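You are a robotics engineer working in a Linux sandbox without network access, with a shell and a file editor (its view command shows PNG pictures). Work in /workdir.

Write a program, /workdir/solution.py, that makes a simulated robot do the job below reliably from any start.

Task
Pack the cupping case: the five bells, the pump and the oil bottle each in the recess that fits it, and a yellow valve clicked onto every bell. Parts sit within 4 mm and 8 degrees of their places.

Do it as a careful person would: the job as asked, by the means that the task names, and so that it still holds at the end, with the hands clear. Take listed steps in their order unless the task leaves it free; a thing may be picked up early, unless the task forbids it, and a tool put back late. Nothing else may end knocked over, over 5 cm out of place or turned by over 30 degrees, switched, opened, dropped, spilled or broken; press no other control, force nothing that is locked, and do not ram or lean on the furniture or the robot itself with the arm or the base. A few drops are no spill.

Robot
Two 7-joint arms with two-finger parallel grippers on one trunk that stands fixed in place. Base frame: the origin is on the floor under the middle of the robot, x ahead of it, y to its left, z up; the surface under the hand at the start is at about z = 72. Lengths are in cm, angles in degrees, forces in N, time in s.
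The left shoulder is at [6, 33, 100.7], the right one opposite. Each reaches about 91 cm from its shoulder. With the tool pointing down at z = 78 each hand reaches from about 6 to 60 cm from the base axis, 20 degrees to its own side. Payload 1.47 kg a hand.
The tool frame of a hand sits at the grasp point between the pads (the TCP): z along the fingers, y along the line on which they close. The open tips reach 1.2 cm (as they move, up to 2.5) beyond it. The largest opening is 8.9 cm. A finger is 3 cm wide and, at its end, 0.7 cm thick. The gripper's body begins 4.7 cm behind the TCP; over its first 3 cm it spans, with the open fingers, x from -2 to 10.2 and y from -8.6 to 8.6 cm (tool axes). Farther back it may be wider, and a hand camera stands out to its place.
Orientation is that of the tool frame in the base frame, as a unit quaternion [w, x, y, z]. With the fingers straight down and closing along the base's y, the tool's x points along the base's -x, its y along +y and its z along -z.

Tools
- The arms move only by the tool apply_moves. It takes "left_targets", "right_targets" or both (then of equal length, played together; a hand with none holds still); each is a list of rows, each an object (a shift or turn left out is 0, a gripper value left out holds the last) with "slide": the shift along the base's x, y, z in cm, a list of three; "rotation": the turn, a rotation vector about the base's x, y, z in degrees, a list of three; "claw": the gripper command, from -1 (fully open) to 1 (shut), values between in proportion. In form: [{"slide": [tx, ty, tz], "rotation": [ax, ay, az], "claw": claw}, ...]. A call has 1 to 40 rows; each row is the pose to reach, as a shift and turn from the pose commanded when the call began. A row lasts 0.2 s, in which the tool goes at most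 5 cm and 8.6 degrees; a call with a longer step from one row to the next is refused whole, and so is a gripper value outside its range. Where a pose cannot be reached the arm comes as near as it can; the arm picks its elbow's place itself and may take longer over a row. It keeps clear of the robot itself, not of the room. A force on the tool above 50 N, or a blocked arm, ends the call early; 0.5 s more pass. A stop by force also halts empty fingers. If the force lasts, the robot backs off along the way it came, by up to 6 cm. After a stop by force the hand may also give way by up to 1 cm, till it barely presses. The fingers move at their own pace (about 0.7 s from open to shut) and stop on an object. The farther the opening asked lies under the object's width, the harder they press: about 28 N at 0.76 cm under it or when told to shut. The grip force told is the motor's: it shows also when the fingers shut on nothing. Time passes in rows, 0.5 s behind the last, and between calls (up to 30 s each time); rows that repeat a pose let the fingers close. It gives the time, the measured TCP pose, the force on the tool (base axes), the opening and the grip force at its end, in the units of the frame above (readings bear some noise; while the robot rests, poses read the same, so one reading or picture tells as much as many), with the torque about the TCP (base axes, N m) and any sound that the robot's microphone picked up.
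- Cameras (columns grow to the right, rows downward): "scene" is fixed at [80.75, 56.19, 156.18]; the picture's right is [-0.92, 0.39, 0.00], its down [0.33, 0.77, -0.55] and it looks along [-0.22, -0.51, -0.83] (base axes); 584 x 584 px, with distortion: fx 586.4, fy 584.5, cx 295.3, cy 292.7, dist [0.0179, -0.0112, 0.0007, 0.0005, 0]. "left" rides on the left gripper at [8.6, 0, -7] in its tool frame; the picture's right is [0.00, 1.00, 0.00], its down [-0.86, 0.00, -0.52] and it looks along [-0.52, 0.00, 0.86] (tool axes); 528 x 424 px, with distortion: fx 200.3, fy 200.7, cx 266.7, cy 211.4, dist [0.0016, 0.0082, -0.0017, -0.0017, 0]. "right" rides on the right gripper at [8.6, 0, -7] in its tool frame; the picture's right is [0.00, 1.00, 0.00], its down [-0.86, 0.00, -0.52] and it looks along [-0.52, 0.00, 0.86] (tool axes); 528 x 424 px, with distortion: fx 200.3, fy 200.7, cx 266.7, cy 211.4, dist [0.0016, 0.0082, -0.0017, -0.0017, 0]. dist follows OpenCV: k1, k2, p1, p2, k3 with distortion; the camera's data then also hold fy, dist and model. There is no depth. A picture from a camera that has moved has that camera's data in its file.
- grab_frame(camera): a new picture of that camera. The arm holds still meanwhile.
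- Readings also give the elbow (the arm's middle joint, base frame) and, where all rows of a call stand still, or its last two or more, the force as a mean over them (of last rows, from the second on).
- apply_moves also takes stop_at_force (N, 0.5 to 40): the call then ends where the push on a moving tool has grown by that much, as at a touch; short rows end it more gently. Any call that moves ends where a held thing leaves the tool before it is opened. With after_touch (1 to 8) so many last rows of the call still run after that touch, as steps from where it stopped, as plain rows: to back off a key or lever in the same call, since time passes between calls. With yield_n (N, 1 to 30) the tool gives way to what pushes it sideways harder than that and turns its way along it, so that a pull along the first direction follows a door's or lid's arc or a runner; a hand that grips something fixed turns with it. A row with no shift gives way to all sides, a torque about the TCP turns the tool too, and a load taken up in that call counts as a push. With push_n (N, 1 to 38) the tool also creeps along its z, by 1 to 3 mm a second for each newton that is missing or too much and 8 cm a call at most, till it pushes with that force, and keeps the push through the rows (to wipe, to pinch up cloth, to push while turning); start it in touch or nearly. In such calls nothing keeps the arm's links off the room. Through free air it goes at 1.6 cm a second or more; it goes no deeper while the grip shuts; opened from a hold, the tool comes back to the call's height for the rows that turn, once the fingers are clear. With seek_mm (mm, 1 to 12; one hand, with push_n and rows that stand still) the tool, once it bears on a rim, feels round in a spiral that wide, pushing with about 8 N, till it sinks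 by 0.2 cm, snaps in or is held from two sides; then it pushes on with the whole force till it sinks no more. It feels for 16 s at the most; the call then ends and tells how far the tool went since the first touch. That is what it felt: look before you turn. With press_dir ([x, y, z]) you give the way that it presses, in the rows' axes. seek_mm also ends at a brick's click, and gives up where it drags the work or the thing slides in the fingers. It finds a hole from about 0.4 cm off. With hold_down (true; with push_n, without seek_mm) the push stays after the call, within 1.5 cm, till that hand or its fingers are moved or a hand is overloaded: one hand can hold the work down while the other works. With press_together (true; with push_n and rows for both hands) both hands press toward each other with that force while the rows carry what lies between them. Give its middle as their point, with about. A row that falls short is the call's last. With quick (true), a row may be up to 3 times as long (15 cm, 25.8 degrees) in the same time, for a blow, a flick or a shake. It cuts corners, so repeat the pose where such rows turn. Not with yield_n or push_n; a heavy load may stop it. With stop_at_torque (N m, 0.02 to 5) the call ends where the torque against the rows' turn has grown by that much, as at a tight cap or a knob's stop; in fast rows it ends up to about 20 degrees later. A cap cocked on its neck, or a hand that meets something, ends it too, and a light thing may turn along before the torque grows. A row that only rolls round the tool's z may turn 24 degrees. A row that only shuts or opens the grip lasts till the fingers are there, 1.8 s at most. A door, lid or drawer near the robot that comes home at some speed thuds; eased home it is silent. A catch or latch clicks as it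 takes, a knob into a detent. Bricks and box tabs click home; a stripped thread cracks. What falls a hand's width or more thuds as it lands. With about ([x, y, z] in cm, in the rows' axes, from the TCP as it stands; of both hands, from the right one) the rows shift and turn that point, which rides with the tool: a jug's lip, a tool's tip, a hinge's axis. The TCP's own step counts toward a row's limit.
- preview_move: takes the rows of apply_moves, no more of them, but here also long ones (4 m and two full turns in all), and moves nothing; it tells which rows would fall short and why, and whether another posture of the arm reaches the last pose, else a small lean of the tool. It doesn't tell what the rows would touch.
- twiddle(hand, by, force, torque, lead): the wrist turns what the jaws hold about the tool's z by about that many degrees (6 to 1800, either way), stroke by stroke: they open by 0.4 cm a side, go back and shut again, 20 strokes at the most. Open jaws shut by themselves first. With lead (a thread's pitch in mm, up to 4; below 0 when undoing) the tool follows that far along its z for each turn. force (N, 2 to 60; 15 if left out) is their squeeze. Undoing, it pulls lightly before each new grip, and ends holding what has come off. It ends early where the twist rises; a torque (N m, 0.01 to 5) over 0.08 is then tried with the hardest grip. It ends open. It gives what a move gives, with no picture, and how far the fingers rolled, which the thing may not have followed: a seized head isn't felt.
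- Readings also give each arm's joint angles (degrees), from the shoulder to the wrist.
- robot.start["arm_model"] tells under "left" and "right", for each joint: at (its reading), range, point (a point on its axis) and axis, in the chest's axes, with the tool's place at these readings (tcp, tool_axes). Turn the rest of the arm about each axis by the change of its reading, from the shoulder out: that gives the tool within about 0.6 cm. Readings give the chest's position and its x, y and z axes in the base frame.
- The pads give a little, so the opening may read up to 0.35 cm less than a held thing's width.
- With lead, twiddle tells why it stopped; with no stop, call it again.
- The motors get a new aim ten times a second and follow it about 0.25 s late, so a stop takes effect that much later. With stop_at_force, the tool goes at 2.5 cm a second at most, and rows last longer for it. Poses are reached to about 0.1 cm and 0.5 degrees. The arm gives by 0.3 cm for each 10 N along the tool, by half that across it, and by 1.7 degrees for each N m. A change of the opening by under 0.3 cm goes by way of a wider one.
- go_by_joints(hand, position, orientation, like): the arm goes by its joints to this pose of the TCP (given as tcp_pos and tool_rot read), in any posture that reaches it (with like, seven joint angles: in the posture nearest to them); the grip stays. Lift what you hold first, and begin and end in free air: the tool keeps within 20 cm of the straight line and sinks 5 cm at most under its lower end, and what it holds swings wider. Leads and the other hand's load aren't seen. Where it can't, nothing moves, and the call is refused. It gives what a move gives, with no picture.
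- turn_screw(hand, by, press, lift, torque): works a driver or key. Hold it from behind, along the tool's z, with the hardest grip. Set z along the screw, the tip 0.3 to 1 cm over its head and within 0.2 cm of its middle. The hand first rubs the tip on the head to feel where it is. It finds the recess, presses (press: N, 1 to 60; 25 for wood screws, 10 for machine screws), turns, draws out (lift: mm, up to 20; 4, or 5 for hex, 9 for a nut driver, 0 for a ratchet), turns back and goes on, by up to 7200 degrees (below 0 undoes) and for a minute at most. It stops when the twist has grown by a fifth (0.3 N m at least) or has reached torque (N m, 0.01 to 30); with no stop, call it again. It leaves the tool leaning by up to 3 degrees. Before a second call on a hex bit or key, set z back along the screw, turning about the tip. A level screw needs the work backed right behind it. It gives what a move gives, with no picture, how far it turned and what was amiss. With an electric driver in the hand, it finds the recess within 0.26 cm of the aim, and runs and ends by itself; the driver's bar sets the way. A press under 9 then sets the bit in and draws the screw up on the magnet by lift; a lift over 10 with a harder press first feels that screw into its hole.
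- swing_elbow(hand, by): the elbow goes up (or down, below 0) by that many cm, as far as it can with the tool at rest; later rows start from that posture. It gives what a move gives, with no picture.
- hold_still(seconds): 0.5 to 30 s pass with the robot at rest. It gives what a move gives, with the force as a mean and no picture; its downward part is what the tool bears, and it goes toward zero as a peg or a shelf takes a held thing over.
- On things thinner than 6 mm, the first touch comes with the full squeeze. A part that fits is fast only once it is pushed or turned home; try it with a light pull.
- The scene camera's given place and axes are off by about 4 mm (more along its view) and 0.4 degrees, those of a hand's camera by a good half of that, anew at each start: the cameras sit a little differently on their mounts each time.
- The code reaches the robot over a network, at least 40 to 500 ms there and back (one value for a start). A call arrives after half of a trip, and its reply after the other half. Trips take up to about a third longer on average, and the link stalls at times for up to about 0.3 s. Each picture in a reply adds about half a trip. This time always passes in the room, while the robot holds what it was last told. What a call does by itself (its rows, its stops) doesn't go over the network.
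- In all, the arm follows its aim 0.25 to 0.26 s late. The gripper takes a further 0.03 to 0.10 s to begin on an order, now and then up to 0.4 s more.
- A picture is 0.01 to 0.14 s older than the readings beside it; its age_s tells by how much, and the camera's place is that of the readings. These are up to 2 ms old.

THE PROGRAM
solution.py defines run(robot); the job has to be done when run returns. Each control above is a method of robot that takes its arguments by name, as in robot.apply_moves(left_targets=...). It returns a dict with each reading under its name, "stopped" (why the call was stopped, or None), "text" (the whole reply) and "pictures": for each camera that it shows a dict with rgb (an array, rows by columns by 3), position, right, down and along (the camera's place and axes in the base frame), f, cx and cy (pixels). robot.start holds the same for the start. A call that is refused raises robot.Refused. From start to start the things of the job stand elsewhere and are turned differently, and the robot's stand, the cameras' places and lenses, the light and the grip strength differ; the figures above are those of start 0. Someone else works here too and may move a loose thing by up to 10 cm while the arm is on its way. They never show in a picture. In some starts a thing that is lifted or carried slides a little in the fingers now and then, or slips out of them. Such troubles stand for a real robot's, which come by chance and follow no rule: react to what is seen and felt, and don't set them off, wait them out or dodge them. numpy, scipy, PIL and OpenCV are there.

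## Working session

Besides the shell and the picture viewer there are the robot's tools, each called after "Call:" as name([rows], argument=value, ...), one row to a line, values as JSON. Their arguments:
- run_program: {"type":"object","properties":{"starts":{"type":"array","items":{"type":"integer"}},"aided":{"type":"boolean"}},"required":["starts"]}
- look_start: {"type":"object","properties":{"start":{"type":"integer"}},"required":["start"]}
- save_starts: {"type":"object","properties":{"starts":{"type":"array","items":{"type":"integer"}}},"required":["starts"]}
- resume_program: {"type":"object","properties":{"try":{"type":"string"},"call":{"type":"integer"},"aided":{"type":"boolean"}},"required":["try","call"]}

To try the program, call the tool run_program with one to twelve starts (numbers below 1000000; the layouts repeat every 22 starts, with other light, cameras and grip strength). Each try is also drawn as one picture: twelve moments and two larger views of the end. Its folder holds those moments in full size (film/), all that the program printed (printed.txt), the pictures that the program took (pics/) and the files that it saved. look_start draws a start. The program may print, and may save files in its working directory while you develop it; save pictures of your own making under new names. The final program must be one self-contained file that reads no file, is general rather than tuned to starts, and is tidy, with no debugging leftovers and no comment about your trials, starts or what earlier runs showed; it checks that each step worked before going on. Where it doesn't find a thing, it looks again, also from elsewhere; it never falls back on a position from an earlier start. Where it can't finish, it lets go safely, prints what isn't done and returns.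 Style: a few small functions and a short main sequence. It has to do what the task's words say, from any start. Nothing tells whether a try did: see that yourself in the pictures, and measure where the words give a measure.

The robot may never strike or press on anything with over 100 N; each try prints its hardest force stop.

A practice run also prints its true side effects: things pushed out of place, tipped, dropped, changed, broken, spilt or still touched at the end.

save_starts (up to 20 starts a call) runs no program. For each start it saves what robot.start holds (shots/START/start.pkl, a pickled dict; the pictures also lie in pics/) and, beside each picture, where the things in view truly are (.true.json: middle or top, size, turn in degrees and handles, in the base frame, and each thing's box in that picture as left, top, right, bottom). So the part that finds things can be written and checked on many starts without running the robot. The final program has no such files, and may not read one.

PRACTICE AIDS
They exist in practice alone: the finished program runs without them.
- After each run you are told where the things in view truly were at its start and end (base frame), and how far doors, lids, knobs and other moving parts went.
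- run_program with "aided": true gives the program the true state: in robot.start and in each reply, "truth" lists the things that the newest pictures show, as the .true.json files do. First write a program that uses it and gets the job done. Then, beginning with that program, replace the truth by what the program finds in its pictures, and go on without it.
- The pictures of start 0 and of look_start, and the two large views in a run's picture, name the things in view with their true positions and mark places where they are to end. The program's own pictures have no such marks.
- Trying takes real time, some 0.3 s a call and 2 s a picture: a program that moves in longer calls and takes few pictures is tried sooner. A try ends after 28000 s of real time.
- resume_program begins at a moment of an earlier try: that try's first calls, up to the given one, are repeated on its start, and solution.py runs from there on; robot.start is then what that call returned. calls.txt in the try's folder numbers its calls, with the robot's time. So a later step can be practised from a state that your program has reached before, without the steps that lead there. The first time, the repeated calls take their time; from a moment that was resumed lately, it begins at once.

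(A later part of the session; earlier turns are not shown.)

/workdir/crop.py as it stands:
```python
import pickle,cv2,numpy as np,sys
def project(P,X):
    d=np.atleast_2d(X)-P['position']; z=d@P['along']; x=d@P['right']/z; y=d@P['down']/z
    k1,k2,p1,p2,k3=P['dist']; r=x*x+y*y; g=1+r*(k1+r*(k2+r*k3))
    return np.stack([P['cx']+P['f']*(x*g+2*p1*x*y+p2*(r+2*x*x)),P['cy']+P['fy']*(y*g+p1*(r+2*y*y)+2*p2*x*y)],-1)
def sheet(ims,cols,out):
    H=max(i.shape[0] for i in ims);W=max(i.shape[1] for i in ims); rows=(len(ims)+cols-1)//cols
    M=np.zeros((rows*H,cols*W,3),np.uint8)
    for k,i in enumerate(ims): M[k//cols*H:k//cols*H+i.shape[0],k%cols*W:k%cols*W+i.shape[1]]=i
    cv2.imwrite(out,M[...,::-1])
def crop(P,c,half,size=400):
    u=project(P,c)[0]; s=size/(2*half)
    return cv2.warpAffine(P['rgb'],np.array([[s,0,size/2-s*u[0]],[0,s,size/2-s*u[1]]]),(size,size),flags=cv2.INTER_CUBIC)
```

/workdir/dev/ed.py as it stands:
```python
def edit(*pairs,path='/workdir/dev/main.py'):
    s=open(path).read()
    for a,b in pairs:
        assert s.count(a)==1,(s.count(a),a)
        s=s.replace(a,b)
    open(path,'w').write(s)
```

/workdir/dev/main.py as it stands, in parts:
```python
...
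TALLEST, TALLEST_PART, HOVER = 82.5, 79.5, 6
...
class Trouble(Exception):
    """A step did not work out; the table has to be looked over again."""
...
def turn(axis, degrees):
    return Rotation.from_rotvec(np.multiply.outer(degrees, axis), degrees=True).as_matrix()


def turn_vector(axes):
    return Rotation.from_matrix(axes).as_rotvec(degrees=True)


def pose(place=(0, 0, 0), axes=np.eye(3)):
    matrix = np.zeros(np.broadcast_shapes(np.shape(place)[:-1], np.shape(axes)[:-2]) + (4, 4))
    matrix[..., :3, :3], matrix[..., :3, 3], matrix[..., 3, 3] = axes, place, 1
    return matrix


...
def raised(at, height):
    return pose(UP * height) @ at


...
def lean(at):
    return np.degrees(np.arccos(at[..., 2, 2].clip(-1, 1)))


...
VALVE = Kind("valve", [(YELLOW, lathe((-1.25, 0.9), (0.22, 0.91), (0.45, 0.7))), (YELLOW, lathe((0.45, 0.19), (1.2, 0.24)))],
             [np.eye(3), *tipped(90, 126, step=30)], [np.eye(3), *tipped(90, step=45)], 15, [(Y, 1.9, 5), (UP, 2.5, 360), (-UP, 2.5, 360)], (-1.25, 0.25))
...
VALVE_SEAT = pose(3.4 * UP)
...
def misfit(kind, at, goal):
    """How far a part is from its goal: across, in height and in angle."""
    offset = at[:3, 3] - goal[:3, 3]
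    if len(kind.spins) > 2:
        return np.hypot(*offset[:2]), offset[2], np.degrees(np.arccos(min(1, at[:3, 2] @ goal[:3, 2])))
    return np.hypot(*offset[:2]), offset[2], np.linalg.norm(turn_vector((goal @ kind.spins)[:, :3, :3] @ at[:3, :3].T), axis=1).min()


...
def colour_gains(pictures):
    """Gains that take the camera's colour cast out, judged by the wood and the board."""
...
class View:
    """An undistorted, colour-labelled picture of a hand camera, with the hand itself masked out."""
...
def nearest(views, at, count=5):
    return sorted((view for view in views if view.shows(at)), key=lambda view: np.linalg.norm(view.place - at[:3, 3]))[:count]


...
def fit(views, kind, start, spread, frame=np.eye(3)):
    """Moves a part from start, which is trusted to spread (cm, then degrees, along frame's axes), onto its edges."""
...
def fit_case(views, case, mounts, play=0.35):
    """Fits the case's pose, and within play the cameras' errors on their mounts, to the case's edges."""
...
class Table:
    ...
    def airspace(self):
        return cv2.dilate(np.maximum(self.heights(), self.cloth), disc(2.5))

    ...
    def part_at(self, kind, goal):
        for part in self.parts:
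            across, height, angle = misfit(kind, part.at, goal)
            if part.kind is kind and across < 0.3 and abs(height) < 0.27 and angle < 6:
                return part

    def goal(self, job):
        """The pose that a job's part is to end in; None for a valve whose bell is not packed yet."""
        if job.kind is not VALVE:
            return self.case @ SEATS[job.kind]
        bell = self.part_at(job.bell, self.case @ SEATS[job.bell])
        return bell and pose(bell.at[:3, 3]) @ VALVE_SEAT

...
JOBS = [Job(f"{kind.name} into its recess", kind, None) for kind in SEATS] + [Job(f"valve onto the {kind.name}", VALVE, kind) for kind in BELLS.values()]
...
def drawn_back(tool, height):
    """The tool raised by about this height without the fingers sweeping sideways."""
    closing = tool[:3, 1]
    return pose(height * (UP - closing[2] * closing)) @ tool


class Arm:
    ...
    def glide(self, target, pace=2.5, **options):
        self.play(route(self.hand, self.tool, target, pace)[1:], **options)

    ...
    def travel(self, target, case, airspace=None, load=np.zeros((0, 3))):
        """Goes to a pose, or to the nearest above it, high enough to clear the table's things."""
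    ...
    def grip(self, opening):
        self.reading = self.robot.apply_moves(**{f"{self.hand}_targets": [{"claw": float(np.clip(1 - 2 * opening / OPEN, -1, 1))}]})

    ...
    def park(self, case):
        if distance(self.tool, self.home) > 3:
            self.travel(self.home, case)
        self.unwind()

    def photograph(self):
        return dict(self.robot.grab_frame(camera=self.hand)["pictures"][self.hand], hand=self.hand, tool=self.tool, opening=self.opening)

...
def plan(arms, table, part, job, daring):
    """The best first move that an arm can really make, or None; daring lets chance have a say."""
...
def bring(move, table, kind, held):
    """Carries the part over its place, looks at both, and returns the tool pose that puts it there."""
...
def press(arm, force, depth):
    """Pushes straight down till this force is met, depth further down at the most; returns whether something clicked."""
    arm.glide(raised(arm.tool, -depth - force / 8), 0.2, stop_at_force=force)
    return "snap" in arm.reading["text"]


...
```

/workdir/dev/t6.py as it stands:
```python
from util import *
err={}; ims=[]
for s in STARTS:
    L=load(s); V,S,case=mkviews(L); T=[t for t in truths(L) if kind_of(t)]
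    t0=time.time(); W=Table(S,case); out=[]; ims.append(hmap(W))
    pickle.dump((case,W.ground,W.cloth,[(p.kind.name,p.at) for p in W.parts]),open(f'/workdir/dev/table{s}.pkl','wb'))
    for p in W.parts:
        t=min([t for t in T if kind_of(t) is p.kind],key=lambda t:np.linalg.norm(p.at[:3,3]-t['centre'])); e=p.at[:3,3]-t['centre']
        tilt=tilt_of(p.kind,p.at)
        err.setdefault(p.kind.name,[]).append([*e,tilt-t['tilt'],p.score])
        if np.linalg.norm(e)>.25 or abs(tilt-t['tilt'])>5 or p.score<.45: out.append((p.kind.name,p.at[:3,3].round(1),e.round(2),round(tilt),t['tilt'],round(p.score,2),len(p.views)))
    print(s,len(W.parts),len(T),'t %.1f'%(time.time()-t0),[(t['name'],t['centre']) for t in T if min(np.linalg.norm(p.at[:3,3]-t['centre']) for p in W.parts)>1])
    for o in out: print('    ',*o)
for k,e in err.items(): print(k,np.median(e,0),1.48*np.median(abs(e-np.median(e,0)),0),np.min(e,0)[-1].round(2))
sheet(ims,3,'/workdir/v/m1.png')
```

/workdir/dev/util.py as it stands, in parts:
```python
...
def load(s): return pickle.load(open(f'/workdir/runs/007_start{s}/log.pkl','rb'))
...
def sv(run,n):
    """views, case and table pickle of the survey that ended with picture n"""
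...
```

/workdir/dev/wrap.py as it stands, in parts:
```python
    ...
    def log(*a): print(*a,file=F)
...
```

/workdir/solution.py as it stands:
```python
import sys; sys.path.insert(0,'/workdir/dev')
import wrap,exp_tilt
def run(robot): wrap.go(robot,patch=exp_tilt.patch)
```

```bash
cd /workdir; cat dev/wrap.py dev/fin.py dev/ed.py; cat /tmp/mem.txt | tail -3; nproc; free -g
```

```text
import sys,os,time,pickle,traceback,shutil,importlib.util
import numpy as np
def load():
    shutil.copy('/workdir/dev/main.py','main_used.py')
    spec=importlib.util.spec_from_file_location('main','main_used.py'); M=importlib.util.module_from_spec(spec); spec.loader.exec_module(M); return M
np.set_printoptions(precision=2,suppress=True,linewidth=250,legacy='1.25')
def go(robot,entry='run',patch=None):
    M=load(); F=open('log.txt','w',buffering=1); S=dict(truth=None,n=0,calls=0,t=0,pics=[]); t00=time.time()
    def log(*a): print(*a,file=F)
    class Spy:
        Refused=robot.Refused; start=robot.start
        def __getattr__(s,name):
            f=getattr(robot,name)
            def call(**k):
                S['calls']+=1
                try: r=f(**k)
                except robot.Refused as e: log('  REFUSED',name,e); raise
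                extra=[l[:200] for l in r['text'].split('\n') if not l.startswith(('time_s','left_','right_','chest','left joints','right joints','stops so far'))]
                if name=='grab_frame':
                    S['truth']=r.get('truth')
                elif name=='preview_move':
                    if 'short' in r['text']: log('    preview',r['text'][:260].replace('\n',' | '))
                else:
                    h=k.get('hand') or ('left' if 'left_targets' in k else 'right'); rows=k.get(h+'_targets',[{}]); S['t']=r['time_s']
                    log('      #%d %.0fs'%(S['calls'],r['time_s']),h[0],name[:2],len(rows),np.array(rows[-1].get('slide',rows[-1].get('claw',0))),{a:b for a,b in k.items() if a in('stop_at_force','seek_mm','push_n')} or '','->',np.array(r[h+'_tcp_pos']),'F',r[h+'_ft_force'],'w',r[h+'_width'],r[h+'_finger_force'],np.round(r[h+'_joint angles']).astype(int) if len(rows)>8 or name[0]=='g' else '',('STOP '+r['stopped'][:70]) if r['stopped'] else '',[e for e in extra if not e.startswith('stopped')] or '')
                return r
            return call
    def tilt(kind,at): return np.degrees(np.arccos(np.clip(at[2,2] if kind is not M.PUMP else abs(at[2,1]),-1,1)))
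    def kind_of(t):
        n=t['name']
        return M.BELLS[t['size'][0]] if 'bell' in n else M.VALVE if 'valve' in n else M.BOTTLE if 'bottle' in n else M.PUMP if 'pump' in n else None
    def d(kind,at,T=None):
        s='%s %s t%.0f'%(kind.name,at[:3,3],tilt(kind,at))
        c=[t for t in (T or S['truth'] or []) if 'centre' in t and kind_of(t) is kind]
        if c:
            t=min(c,key=lambda t:np.linalg.norm(at[:3,3]-t['centre'])); s+=' ERR %s true t%s y%s'%(at[:3,3]-t['centre'],t['tilt'],t['yaw'])
        return s
    def desc(h,t):
        w=t[:3,3]-24.7*t[:3,2]-M.SHOULDERS[h]
        return '[%5.1f %5.1f %4.1f] ti%4d ro%3d tw%4d re%3d'%(*t[:3,3],np.degrees(np.arctan2(t[2,0],-t[2,2])),np.degrees(np.arcsin(t[2,1])),M.twist_of(h,t),np.hypot(w[2],np.hypot(w[0],w[1])-7.6))
    def hook(obj,name,after=None,before=None):
        f=getattr(obj,name,None)
        if f is None: return
        def g(*a,**k):
            if before: before(*a,**k)
            r=f(*a,**k)
            if after: after(r,*a,**k)
            return r
        setattr(obj,name,g)
    allT=[]
    def photo(r,arm):
        S['n']+=1; allT[:0]=S['truth'] or []; os.makedirs('views',exist_ok=True)
        pickle.dump(dict(r,gains=arm.gains,mount=arm.mount,truth=S['truth']),open('views/%03d.pkl'%S['n'],'wb')); log('    picture',S['n'])
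    hook(M.Arm,'photograph',photo)
    def surveyed(T,arms,*a):
        log('SURVEY case',T.case[:3,3],M.turn_vector(T.case[:3,:3]),[a.mount for a in arms],'real %.0f'%(time.time()-t00))
        pickle.dump((T.case,T.ground,T.cloth,[(p.kind.name,p.at) for p in T.parts]),open('views/ground.pkl','wb')); shutil.copy('views/ground.pkl','views/table%03d.pkl'%S['n'])
        for p in T.parts: log('   ',d(p.kind,p.at,allT),'s%.2f'%p.score)
        log('   left:',[j.name for j in M.JOBS if not T.is_done(j)])
    hook(M,'survey',surveyed,lambda *a: allT.clear())
    hook(M,'plan',lambda m,arms,table,part,*a: log('PLAN',d(part.kind,part.at,allT).split('ERR')[0],*(['NONE'] if m is None else [m.arm.hand,'w',m.width,desc(m.arm.hand,m.start@m.grasp),'->',desc(m.arm.hand,m.end@m.grasp),m.job.name if m.job else 'STAGE'])))
    hook(M,'reconsider',lambda r,part,*a: log('  seen',d(part.kind,part.at),'s%.2f'%M.support(part.views[:1],part.kind,part.at)))
    def inhand(r,view,kind,tool,held):
        c=r@np.linalg.inv(held)
        log('  in hand',d(kind,tool@r),'moved',r[:3,3]-held[:3,3],M.turn_vector(c[:3,:3]),'s%.2f'%M.support([view],kind,tool@r),'| expected',d(kind,tool@held),'s%.2f'%M.support([view],kind,tool@held))
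    hook(M,'in_hand',inhand,lambda view,kind,tool,held: pickle.dump((kind.name,tool,held),open('views/held%03d.pkl'%S['n'],'wb')))
    hook(M,'fit_case',lambda r,views,case,*a: len(views)==1 and log('  case',r[0][:3,3],'moved',r[0][:3,3]-case[:3,3],M.turn_vector(r[0][:3,:3])[2].round(2),'n',r[2]))
    hook(M,'seated',lambda r,views,kind,goal: len(views)==1 and log('  seated',d(kind,r.at),'off',r.at[:3,3]-goal[:3,3],'s%.2f'%r.score))
    hook(M,'insert',None,lambda arm,kind,place,*a: log('  insert',kind.name,place[:3,3]))
    def say(*a): log('PRINT',*a); print(*a)
    M.print=say
    if patch: patch(M,log,S)
    try: getattr(M,entry)(Spy())
    except Exception: log(traceback.format_exc()); raise
    print('pictures',S['n'],'calls',S['calls'],'robot %.0f s'%S['t'],'real %.0f s'%(time.time()-t00))
import sys,glob,re
for f in sorted(glob.glob(f'/workdir/runs/{sys.argv[1]}*/log.txt')):
    t=open(f).read(); last=t[t.rindex('SURVEY'):]
    r=re.findall(r'^\s+(\S+).* t(\d+) ERR.*true t(\d+)',last,re.M)
    print(f.split('/')[3],'valve est/true',[(int(a),int(b)) for k,a,b in r if k=='valve'],'other true max',max(int(b) for k,a,b in r if k not in('valve',)), 'seated',re.findall(r'seated valve.*true t(\d+)',t),'held',re.findall(r'in hand valve[^|]*? t(\d+) ERR[^|]*true t(\d+)',t))
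def edit(*pairs,path='/workdir/dev/main.py'):
    s=open(path).read()
    for a,b in pairs:
        assert s.count(a)==1,(s.count(a),a)
        s=s.replace(a,b)
    open(path,'w').write(s)
349
349
351
2
               total        used        free      shared  buff/cache   available
Mem:               3           0           3           0           0           3
Swap:              0           0           0
```

```bash
cd /workdir; grep -n -B7 "EXP" runs/014_start7/log.txt | grep -v picture | cut -c1-260 | head -40; grep -n -B12 "EXP D -12" runs/014_start29/log.txt | grep -v picture | cut -c1-260 | head -14
```

```text
209-      #172 326s l ap 15 [ 0.    0.   -2.45] {'stop_at_force': 15} -> [71.28 15.1  82.66] F [0.4, -0.6, 1.5] w 1.86 27.8 [-11  40  28 101 -42  20  29] STOP stopped in row 12 (left hand): the force on the tool changed by as muc ['heard: snap']
211-      #174 330s l ap 21 [ 0.   0.  -3.7] {'stop_at_force': 28} -> [71.58 14.97 82.33] F [-1.4, 0.8, 3.1] w 1.86 27.2 [-10  40  27 101 -43  18  29] STOP stopped in row 16 (left hand): the force on the tool changed by as muc 
213-      #176 331s l ap 1 0.34684684684684697  -> [71.54 14.96 82.22] F [0.3, -0.6, -0.5] w 2.96 0.1   
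215:EXP C 12 above t12 z82.1 | h0.58 t12 z81.2 | 15 t7 z80.8* | 28 t1 z80.7 | open t1 z80.7
--
245-      #203 373s l ap 14 [ 0.   0.  -2.4] {'stop_at_force': 15} -> [72.75  5.22 82.7 ] F [-0.9, -0.4, 0.6] w 1.9 28.2 [ 15  65  21  41 -19  73  -2] STOP stopped in row 11 (left hand): the force on the tool changed by as muc ['heard: snap']
247-      #205 377s l ap 21 [ 0.   0.  -3.7] {'stop_at_force': 28} -> [72.85  5.29 81.98] F [-1.0, 0.0, 2.6] w 1.9 27.1 [ 14  65  20  44 -19  71  -1] STOP stopped in row 18 (left hand): the force on the tool changed by as muc 
249-      #207 378s l ap 1 0.34684684684684697  -> [72.68  5.3  81.87] F [-0.1, 0.0, -0.3] w 2.95 0.1   
251:EXP C -12 above t12 z82.2 | h0.52 t12 z81.3 | 15 t12 z80.9* | 28 t2 z80.7 | open t1 z80.7
--
282-      #235 423s l ap 14 [ 0.    0.   -2.36] {'stop_at_force': 15} -> [71.75 -3.09 82.61] F [-0.3, 0.2, 2.4] w 1.9 27.4 [ 20  47   6  92 -28  -1  21] STOP stopped in row 12 (left hand): the force on the tool changed by as muc ['heard: snap']
284-      #237 428s l ap 21 [ 0.   0.  -3.7] {'stop_at_force': 28} -> [72.08 -3.4  82.19] F [-1.1, 1.3, 3.5] w 1.9 27.2 [ 23  48   3  91 -28  -4  22] STOP stopped in row 19 (left hand): the force on the tool changed by as muc 
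286-      #239 429s l ap 1 0.34684684684684697  -> [72.06 -3.41 82.06] F [1.0, -0.2, -0.1] w 2.94 0.1   
288:EXP C 12 above t12 z82.2 | h0.49 t12 z81.3 | 15 t9 z80.8* | 28 t1 z80.7 | open t0 z80.6
--
316-      #264 468s l ap 14 [ 0.    0.   -2.39] {'stop_at_force': 15} -> [65.3  15.47 82.37] F [0.8, 0.3, 1.7] w 1.87 27.3 [-11  45  37  85 -30  61   4] STOP stopped in row 11 (left hand): the force on the tool changed by as muc ['heard: snap']
318-      #266 472s l ap 21 [ 0.   0.  -3.7] {'stop_at_force': 28} -> [65.65 15.43 81.94] F [-1.5, 0.7, 2.3] w 1.87 27.2 [-10  45  36  85 -30  61   3] STOP stopped in row 15 (left hand): the force on the tool changed by as muc 
320-      #268 473s l ap 1 0.34684684684684697  -> [65.74 15.44 81.89] F [-0.6, -0.1, 0.5] w 2.93 0.2   
322:EXP C -12 above t12 z82.1 | h0.52 t12 z81.3 | 15 t12 z80.8* | 28 t10 z80.8 | open t0 z80.6
--
351-      #294 515s r ap 15 [ 0.    0.   -2.41] {'stop_at_force': 15} -> [64.99  8.87 82.39] F [-0.2, -1.1, 1.0] w 1.89 28.2 [44 43 -9 94  8 11  2] STOP stopped in row 14 (right hand): the force on the tool changed by as mu ['heard: snap']
353-      #296 520s r ap 21 [ 0.   0.  -3.7] {'stop_at_force': 28} -> [65.8   9.34 82.2 ] F [-0.2, -1.2, 1.1] w 1.89 28.0 [44 44 -9 94  8  7  2] STOP stopped in row 19 (right hand): the force on the tool changed by as mu 
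355-      #298 521s r ap 1 0.34684684684684697  -> [65.83  9.33 81.99] F [-0.2, -0.7, -0.3] w 2.93 0.1   
357:EXP C 12 above t12 z82.1 | h0.53 t12 z81.2 | 15 t3 z80.6* | 28 t11 z80.7 | open t1 z80.6
250-      #208 365s l ap 4 [ 0.04  0.04 -0.59] {'stop_at_force': 5} -> [72.55  5.51 83.37] F [0.4, -0.4, -0.1] w 1.89 28.2   
251-      #209 366s l ap 9 [ 0.    0.   -1.23] {'stop_at_force': 3} -> [72.53  5.51 83.04] F [-0.5, 0.2, 1.0] w 1.89 28.0 [ 10  65  32  45 -30  73  18] STOP stopped in row 5 (left hand): the force on the tool changed by as much 
253-      #211 369s l ap 15 [ 0.   0.  -2.4] {'stop_at_force': 15} -> [72.66  5.49 82.68] F [0.4, -0.3, 1.0] w 1.89 27.9 [ 10  65  31  46 -30  72  18] STOP stopped in row 12 (left hand): the force on the tool changed by as muc ['heard: snap']
255-      #213 370s l ap 1 0.34684684684684697  -> [72.53  5.55 82.6 ] F [0.2, 0.0, 0.3] w 2.94 0.1   
257-      #215 372s l ap 1 0.8423423423423424  -> [72.53  5.55 82.61] F [0.0, 0.5, 0.8] w 1.87 27.7   
258-      #216 374s l ap 12 [ 0.    0.   -1.97] {'stop_at_force': 15} -> [72.61  5.53 82.61] F [1.6, -0.6, 0.5] w 1.87 27.5 [ 10  64  31  46 -30  72  18] STOP stopped in row 9 (left hand): the force on the tool changed by as much 
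260-      #218 375s l ap 1 0.34684684684684697  -> [72.51  5.55 82.56] F [-0.4, 0.3, -0.6] w 2.96 0.0   
262:EXP D -12 above t12 z82.1 | h0.53 t15 z81.3 | 15 t20 z80.9* | open t17 z80.9 | again t16 z80.9 | open t14 z80.8
--
330-      #278 462s l ap 4 [ 0.01 -0.04 -0.63] {'stop_at_force': 5} -> [65.4  15.64 83.25] F [0.3, -0.6, 0.3] w 1.87 27.6   
331-      #279 463s l ap 8 [ 0.    0.   -1.17] {'stop_at_force': 3} -> [65.42 15.65 82.98] F [-0.3, 0.3, -0.4] w 1.87 27.5  STOP stopped in row 5 (left hand): the force on the tool changed by as much 
333-      #281 466s l ap 14 [ 0.   0.  -2.4] {'stop_at_force': 15} -> [65.47 15.69 82.52] F [0.4, -1.0, 0.8] w 1.87 27.8 [ -9  39  31  93 -25  51  16] STOP stopped in row 10 (left hand): the force on the tool changed by as muc ['heard: snap']
335-      #283 467s l ap 1 0.34684684684684697  -> [65.42 15.76 82.43] F [-0.2, 0.2, 0.5] w 2.97 0.1   
337-      #285 468s l ap 1 0.8423423423423424  -> [65.42 15.75 82.43] F [-0.5, -0.1, 0.4] w 1.88 27.8   
```

```bash
cd /workdir; cat dev/util.py; cat dev/p1.py; ls runs/012_start11/views | tail -30; grep -n "SURVEY" -A14 runs/012_start11/log.txt | tail -16 | cut -c1-200
```

```text
import sys,pickle,glob,time; sys.path[:0]=['/workdir/dev','/workdir']
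import numpy as np,cv2
from crop import sheet
import main as M
from main import *
np.set_printoptions(precision=2,suppress=True,linewidth=170,legacy='1.25')
PAL={1:(0,0,0),2:(190,150,100),4:(40,60,160),8:(200,0,0),16:(0,220,220),32:(255,255,255),64:(255,255,0),128:(255,120,0),256:(0,160,0),512:(255,0,255)}
LUT=np.zeros((1025,3),np.uint8)
for k,v in PAL.items(): LUT[k]=v
STARTS=(0,3,4,6,9,11,17,18,27,31,36,37)
def load(s): return pickle.load(open(f'/workdir/runs/007_start{s}/log.pkl','rb'))
def mkviews(L):
    g={cam:colour_gains([P for P in L if P['cam']==cam and P['tag'] in('survey','case')]) for cam in('left','right')}
    V=[]
    for P in L:
        if P['cam']=='scene': continue
        v=View(dict(P,hand=P['cam'],tool=pose(*P['tool']),opening=P['width']),g[P['cam']],np.zeros(6)); v.tag=P['tag']; V.append(v)
    C=[v for v in V if v.tag in ('survey','case')]
    case,m,n=fit_case(C,rectangle_of(C,RED,CASE_TOP)[0],{'left':np.zeros(6),'right':np.zeros(6)})
    G=ground_heights(C,case)
    for v in V: v.mount(m[v.hand]); v.ground=G
    return V,C,case
def truths(L):
    T={}
    for P in L:
        for t in P['truth']: T[(t['name'],tuple(t.get('centre',[0])))]=t
    return list(T.values())
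def kind_of(t):
    n=t['name']
    return BELLS[t['size'][0]] if 'bell' in n else VALVE if 'valve' in n else BOTTLE if 'bottle' in n else PUMP if 'pump' in n else None
def tilt_of(kind,at): return np.degrees(np.arccos(np.clip(at[2,2] if kind is not PUMP else abs(at[2,1]),-1,1)))
def show(v,kind,at,size=300,lab=False,zoom=1.45):
    c=at[:3,3]; H=np.ptp(kind.points,axis=0).max()
    u=v.project(c); k=size/(zoom*H*200/((c-v.place)@v.axes[:,2])); A=np.array([[k,0,size/2-k*u[0]],[0,k,size/2-k*u[1]]])
    im=cv2.warpAffine(v.rgb.clip(0,255).astype(np.uint8),A,(size,size),flags=cv2.INTER_CUBIC) if not lab else cv2.warpAffine(LUT[v.labels],A,(size,size),flags=0)
    for col,p,n in outlines(v,kind,at):
        e=find_edges(v,p,n,2,col)
        for q,o,ff,nn in zip(v.project(p),e.offsets,e.found,n):
            cv2.circle(im,tuple(((A@[*q,1])*8).round().astype(int)),8,(255,0,255) if not lab else (128,0,128),-1,16,3)
            if ff: cv2.circle(im,tuple(((A@[*(q+o*nn),1])*8).round().astype(int)),6,(0,255,0),-1,16,3)
    return im
def hmap(T):
    h=np.maximum(T.heights(),T.cloth)[::-1,::-1]
    return cv2.applyColorMap(((h-71.5)*22).clip(0,255).astype(np.uint8),cv2.COLORMAP_TURBO)[...,::-1]
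KN={k.name:k for k in [*BELLS.values(),VALVE,BOTTLE,PUMP]}
@cache
def gr(run): return pickle.load(open(glob.glob(f'/workdir/runs/{run}*/views/ground.pkl')[0],'rb'))[1]
def rv(run,n):
    P=pickle.load(open(glob.glob(f'/workdir/runs/{run}*/views/%03d.pkl'%n)[0],'rb')); v=View(P,P['gains'],P['mount'],gr(run)); v.truth=P['truth']; v.tool=P['tool']; return v
def img(v): return v.rgb.clip(0,255).astype(np.uint8)
def rh(run,n):
    k,tool,held=pickle.load(open(glob.glob(f'/workdir/runs/{run}*/views/held%03d.pkl'%n)[0],'rb')); return KN[k],tool,held
def sv(run,n):
    """views, case and table pickle of the survey that ended with picture n"""
    d=glob.glob(f'/workdir/runs/{run}*/views')[0]
    P=[pickle.load(open(d+'/%03d.pkl'%k,'rb')) for k in range(n-11,n+1)]
    case,ground,cloth,parts=pickle.load(open(d+'/table%03d.pkl'%n,'rb'))
    V=[]
    for h in('left','right'):
        ps=[p for p in P if p['hand']==h]; g=colour_gains(ps)
        for p in ps: v=View(p,g,np.zeros(6),ground); v.truth=p['truth']; V.append(v)
    case,m,_=fit_case(V,case,{'left':np.zeros(6),'right':np.zeros(6)})
    return V,case
def tb(run,n):
    case,ground,cloth,parts=pickle.load(open(glob.glob(f'/workdir/runs/{run}*/views/table%03d.pkl'%n)[0],'rb'))
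    T=Table.__new__(Table); T.case,T.ground,T.cloth=case,ground,cloth; T.floor=cv2.erode(ground,disc(.25)); T.parts=[]
    for k,at in parts:
        p=Part.__new__(Part); p.kind,p.at,p.views,p.score=KN[k],at,[],1; T.parts.append(p)
    return T
ARMS=[SimpleNamespace(hand=h,can_reach=lambda s:True) for h in SHOULDERS]
def desc(h,t): return '[%5.1f %5.1f %4.1f] ti%4d ro%3d tw%4d re%5.1f'%(*t[:3,3],np.degrees(np.arctan2(t[2,0],-t[2,2])),np.degrees(np.arcsin(t[2,1])),M.twist_of(h,t),reach_of(h,t))
from util import *
def sim(T):
    def go(part,job):
        for k in range(4):
            t0=time.time(); m=plan(ARMS,T,part,job,0)
            if not m: print(part.kind.name,'NO PLAN',part.at[:3,3],tilt_of(part.kind,part.at)); return False
            sk=turn_vector(m.start[:3,:3]@part.at[:3,:3].T); 
            print('%-8s%4d %s w%.1f'%(part.kind.name[:8],tilt_of(part.kind,part.at),m.arm.hand[0],m.width),desc(m.arm.hand,m.start@m.grasp),'->',desc(m.arm.hand,m.end@m.grasp),'' if m.job else 'STAGE','SKEW' if m.start[:3,2]@part.at[:3,2]<.999 else '','%.1fs'%(time.time()-t0))
            part.at=T.goal(job) if m.job else m.end
            if m.job or not job: return True
    for p in T.stranded(): go(p,None)
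    for job in JOBS:
        if T.goal(job) is None or T.is_done(job): continue
        for part in sorted(T.loose(job.kind),key=lambda p:-p.at[2,2]):
            if go(part,job): break
for a in sys.argv[1:]:
    r,n=a.split(':'); print(a); sim(tb(r,int(n)))
096.pkl
097.pkl
098.pkl
099.pkl
100.pkl
101.pkl
102.pkl
103.pkl
104.pkl
105.pkl
ground.pkl
held015.pkl
held018.pkl
held021.pkl
held024.pkl
held027.pkl
held042.pkl
held046.pkl
held049.pkl
held064.pkl
held067.pkl
held083.pkl
held086.pkl
held089.pkl
held092.pkl
table013.pkl
table040.pkl
table062.pkl
table081.pkl
table105.pkl
--
632:SURVEY case [66.61  0.11 75.45] [-0.    0.   -0.28] [array([ 0.32, -0.22, -0.33,  0.41,  0.23,  0.1 ]), array([-0.13,  0.02,  0.47,  0.36, -0.06, -0.45])] real 1729
633-    5.8 cm bell [70.96  8.99 77.31] t0 ERR [-0.04 -0.01  0.01] true t0 y97.0 s0.92
634-    5.1 cm bell [71.46 -0.42 77.31] t0 ERR [-0.04 -0.02  0.01] true t0 y-163.0 s0.89
635-    valve [70.95  8.96 80.77] t0 ERR [-0.05 -0.04  0.07] true t0 y40.0 s0.87
636-    4.4 cm bell [71.47 -9.31 77.31] t0 ERR [-0.03 -0.01  0.01] true t0 y0.0 s0.85
637-    valve [71.45 -0.41 80.78] t0 ERR [-0.05 -0.01  0.08] true t0 y39.0 s0.85
638-    valve [63.67  9.97 80.65] t0 ERR [-0.03 -0.03  0.05] true t0 y-143.0 s0.85
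639-    valve [71.46 -9.31 80.79] t0 ERR [-0.04 -0.01  0.09] true t0 y63.0 s0.84
640-    valve [64.49  3.06 80.81] t1 ERR [-0.01 -0.04  0.11] true t10 y169.0 s0.83
641-    3.7 cm bell [63.66  9.97 77.29] t0 ERR [-0.04 -0.03 -0.01] true t0 y-30.0 s0.81
642-    pump [59.43 -0.47 75.33] t0 ERR [-0.07 -0.07 -0.07] true t0 y-90.0 s0.78
643-    3.0 cm bell [64.49  3.08 77.31] t0 ERR [-0.11 -0.02  0.01] true t0 y-127.0 s0.75
644-    oil bottle [64.75 -9.83 77.3 ] t0 ERR [-0.05 -0.03  0.  ] true t0 y-91.0 s0.71
645-   left: []
646-PRINT The case is packed.
```

```bash
cd /workdir/dev; cat > t10.py <<'E'
from util import *
import os
for d in sorted(glob.glob('/workdir/runs/01[124]_*')):
    run=os.path.basename(d); ts=sorted(glob.glob(d+'/views/table*.pkl'))
    if not ts: continue
    n=int(ts[-1][-7:-4]); 
    if n<30: continue
    V,case=sv(run+'/../'+run if 0 else run+'/.',n) if 0 else (None,None)
    import util
    P=[pickle.load(open(d+'/views/%03d.pkl'%k,'rb')) for k in range(n-11,n+1)]
    case,ground,cloth,parts=pickle.load(open(ts[-1],'rb')); V=[]
    for h in('left','right'):
        ps=[p for p in P if p['hand']==h]; g=colour_gains(ps)
        for p in ps: v=View(p,g,np.zeros(6),ground); v.truth=p['truth']; V.append(v)
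    case,m,_=fit_case(V,case,{'left':np.zeros(6),'right':np.zeros(6)})
    T=[t for v in V for t in v.truth if 'valve' in t['name']]; out=[]
    for k,at in parts:
        if k!='valve' or at[2,3]<80: continue
        t=min(T,key=lambda t:np.linalg.norm(t['centre']-at[:3,3]))
        r=[]
        for cnt in (5,8):
            near=nearest(V,at,cnt)
            f=fit(near,VALVE,at,[.2,.2,.3,8,8,2]); r.append(lean(f))
        out.append('%2d:%4.1f/%4.1f'%(t['tilt'],*r))
    print(run,' '.join(out),flush=True)
E
python t10.py
```

```text
011_start12  0: 2.4/ 2.2  1: 0.3/ 0.3  0: 1.2/ 1.2  1: 0.4/ 0.5  1: 2.7/ 2.4
011_start15  0: 1.1/ 1.1  0: 0.5/ 0.9  1: 0.8/ 0.7  1: 4.3/ 3.8  0: 4.0/ 3.6
011_start17  0: 0.5/ 0.5  0: 1.2/ 1.2  0: 4.0/ 3.6  1: 0.6/ 0.6  0: 1.7/ 1.3
011_start18  1: 0.2/ 0.5  1: 3.6/ 3.5  0: 1.0/ 0.6  0: 2.4/ 1.9
011_start19  0: 0.9/ 0.7  0: 1.1/ 0.9  0: 0.8/ 1.4  0: 1.7/ 1.4  0: 0.4/ 0.9
011_start2  1: 1.4/ 1.2  0: 1.1/ 1.0  0: 2.3/ 1.6  1: 1.9/ 0.8  1: 1.4/ 1.9
011_start5  0: 3.7/ 3.4  0: 1.2/ 1.1  0: 3.4/ 2.0  1: 1.4/ 1.5  0: 0.7/ 0.7
011_start6  0: 1.9/ 1.9  0: 1.7/ 1.3  1: 0.5/ 0.9  1: 3.9/ 3.8  0: 1.8/ 1.7
012_start10  0: 0.7/ 0.9  0: 1.7/ 1.3  2: 1.1/ 1.7  0: 4.4/ 3.9  0: 1.1/ 1.1
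012_start11  0: 3.2/ 2.9  0: 0.5/ 0.3  0: 1.5/ 1.9  0: 0.6/ 0.7 10: 6.4/ 7.0
012_start13  1: 1.0/ 1.1  1: 1.2/ 1.7  0: 0.7/ 0.3  1: 2.0/ 1.6  1: 2.2/ 2.0
012_start14  0: 1.9/ 1.7  0: 1.9/ 1.5  0: 1.0/ 0.8  1: 0.3/ 0.5  0: 2.2/ 1.5
012_start16  0: 1.2/ 1.1  0: 0.7/ 0.7  0: 0.7/ 1.4  1: 0.6/ 0.5  0: 1.5/ 0.8
012_start18  0: 1.1/ 0.9  1: 1.4/ 0.9  0: 0.6/ 0.4  0: 0.9/ 1.7  3: 3.3/ 4.1
012_start20  0: 1.8/ 1.6  0: 0.4/ 0.2  0: 1.1/ 1.0  0: 1.5/ 0.4  0: 0.5/ 0.5
012_start21  0: 0.9/ 0.7  0: 0.9/ 0.1  1: 1.2/ 1.5  0: 0.6/ 0.6  0: 2.0/ 0.7
012_start7  0: 1.5/ 0.5  0: 0.5/ 0.6  1: 0.8/ 1.0  0: 1.7/ 1.5  0: 1.8/ 1.9
012_start8  0: 1.1/ 1.4  0: 0.4/ 0.6  0: 1.0/ 0.5  0: 1.4/ 1.1  0: 1.8/ 1.2
014_start29  1: 0.5/ 0.5  1: 2.8/ 1.8  2: 3.0/ 2.4  0: 2.0/ 1.9 13: 8.7/ 9.3
014_start30  1: 1.1/ 0.3
014_start36 
014_start7  0: 1.2/ 1.6  1: 0.8/ 0.6  1: 2.8/ 2.4  0: 1.5/ 1.0  1: 1.7/ 1.4
014_start8  1: 1.0/ 1.3
```

```bash
cd /workdir/dev; cp main.py main_014.py; python - <<'E'
from ed import edit
edit(
("ROUNDS = 7\n","ROUNDS = 14\nSNUGLY, ROUGHLY = (0.3, 0.27, 5.2), (0.5, 0.8, 25)\n"),
('''    """How far a part is from its goal: across, in height and in angle."""
    offset = at[:3, 3] - goal[:3, 3]
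    if len(kind.spins) > 2:
        return np.hypot(*offset[:2]), offset[2], np.degrees(np.arccos(min(1, at[:3, 2] @ goal[:3, 2])))
    return np.hypot(*offset[:2]), offset[2], np.linalg.norm(turn_vector((goal @ kind.spins)[:, :3, :3] @ at[:3, :3].T), axis=1).min()
''','''    """How far a part is from its goal: across, in height and in angle."""
    offset, angles = (at - goal)[:3, 3], np.linalg.norm(turn_vector((goal @ kind.spins)[:, :3, :3] @ at[:3, :3].T), axis=1)
    return np.array([np.hypot(*offset[:2]), abs(offset[2]), lean(np.linalg.inv(goal) @ at) if len(angles) > 2 else angles.min()])
'''),
("    spread = [0.2, 0.2, 0.3 if kind is VALVE and len(views) > 1 else 0.03, 1, 1, 2]\n",
 "    spread = [0.2, 0.2, 0.3, 8, 8, 2] if kind is VALVE and len(views) > 1 else [0.2, 0.2, 0.03, 1, 1, 2]\n"),
('''    def part_at(self, kind, goal):
        for part in self.parts:
            across, height, angle = misfit(kind, part.at, goal)
            if part.kind is kind and across < 0.3 and abs(height) < 0.27 and angle < 6:
                return part
''','''    def part_at(self, kind, goal, limits=SNUGLY):
        return next((part for part in self.parts if part.kind is kind and (misfit(kind, part.at, goal) < limits).all()), None)
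'''),
("[self.part_at(VALVE, part.at @ VALVE_SEAT) for","[self.part_at(VALVE, part.at @ VALVE_SEAT, ROUGHLY) for"),
('''def pick_up(move, kind):
    """Grips the part and lifts it; returns its pose in the hand."""
    arm, pick''','''def take_hold(move, kind):
    arm, pick'''),
('''        raise Trouble(f"the fingers did not close on the {kind.name}")
    held = np.linalg.inv(arm.tool) @ move.start
    held[1, 3] = 0
    arm.glide(raised(arm.tool, 3), 1)
    return held
''','''        raise Trouble(f"the fingers did not close on the {kind.name}")


def pick_up(move, kind):
    """Grips the part and lifts it; returns its pose in the hand."""
    take_hold(move, kind)
    held = np.linalg.inv(move.arm.tool) @ move.start
    held[1, 3] = 0
    move.arm.glide(raised(move.arm.tool, 3), 1)
    return held
'''),
('''def let_go(arm):''','''def press_home(arms, table, valve, job, daring):
    """Takes hold of a valve that sits askew or high on its bell, and pushes it down firmly."""
    valve.at = table.goal(job)
    move = plan(arms, table, valve, job, daring)
    if move is None:
        raise Trouble("a valve that sits askew is out of reach")
    move.arm.travel(drawn_back(move.start @ move.grasp, HOVER), table.case, table.airspace())
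    try:
        take_hold(move, VALVE)
        press(move.arm, 28, 0.5)
    finally:
        let_go(move.arm)
    move.arm.park(table.case)


def let_go(arm):'''),
('''    """Does one job, if a part for it is in sight and there is a way."""
''','''    """Does one job, if a part for it is in sight and there is a way."""
    if job.bell and (valve := table.part_at(VALVE, table.goal(job), ROUGHLY)):
        press_home(arms, table, valve, job, daring)
        return
'''),
)
E
cat > exp_tilt2.py <<'E'
import os,numpy as np
def patch(M,log,S):
    M.JOBS[:]=[j for j in M.JOBS if j.kind not in (M.PUMP,M.BOTTLE)]; M.ROUNDS=5
    plain=M.insert; count=[0]
    def tell(arm,seat):
        arm.photograph(); t=min([t for t in S['truth'] if 'valve' in t['name']],key=lambda t:np.linalg.norm(t['centre']-seat))
        return 't%s z%.1f'%(t['tilt'],t['centre'][2])
    def insert(arm,kind,place):
        if kind is not M.VALVE or count[0]>=5: return plain(arm,kind,place)
        seat=S['seat']; tilt=(-13,-15,-14,-16,-13)[count[0]]; count[0]+=1
        piv=seat-0.25*M.UP; place=M.pose(piv)@M.pose(axes=M.turn(place[:3,1],tilt))@M.pose(-piv)@place
        place=M.pose(M.turn(place[:3,1],tilt)@M.UP*[1,1,0]*1.0)@place
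        plain(arm,kind,place); a=tell(arm,seat); arm.grip(2.9); log('EXP',tilt,a,'open',tell(arm,seat))
    M.insert=insert; bring=M.bring; ph=M.press_home
    def b(move,table,kind,held):
        r=bring(move,table,kind,held)
        if move.job: S['seat']=table.goal(move.job)[:3,3]
        return r
    def p(arms,table,valve,job,daring):
        log('EXP press_home',job.name,M.misfit(M.VALVE,valve.at,table.goal(job))); ph(arms,table,valve,job,daring)
    M.bring=b; M.press_home=p
E
cp main.py ../solution.py; python -m pyflakes main.py; python t6.py 2>&1 | tail -20
```

```text
0 12 12 t 16.9 []
3 12 12 t 15.8 []
4 12 12 t 12.7 []
6 12 12 t 14.9 []
9 12 13 t 15.3 [('small cupping bell', [60.5, -23.9, 76.1])]
11 12 12 t 15.4 []
17 12 12 t 15.3 []
18 12 12 t 17.2 []
27 12 12 t 14.7 []
31 12 12 t 15.9 []
36 12 12 t 14.6 []
37 12 12 t 16.1 []
4.4 cm bell [-0.01  0.02 -0.03  0.02  0.83] [0.04 0.04 0.   0.01 0.05] 0.79
5.1 cm bell [-0.    0.01 -0.03  0.03  0.86] [0.03 0.06 0.   0.02 0.04] 0.81
5.8 cm bell [ 0.   -0.01 -0.02  0.03  0.84] [0.04 0.04 0.   0.02 0.02] 0.79
3.7 cm bell [-0.02 -0.01 -0.03  0.03  0.83] [0.05 0.05 0.   0.03 0.02] 0.69
valve [-0.01  0.01  0.05  0.    0.71] [0.04 0.05 0.   0.   0.1 ] 0.49
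pump [0.01 0.01 0.01 0.25 0.78] [0.03 0.04 0.08 1.03 0.05] 0.68
3.0 cm bell [ 0.   -0.02 -0.03  0.04  0.83] [0.04 0.05 0.   0.03 0.02] 0.71
oil bottle [-0.02  0.02  0.    0.06  0.75] [0.06 0.05 0.   0.04 0.04] 0.56
python3.13: No module named pyflakes
```

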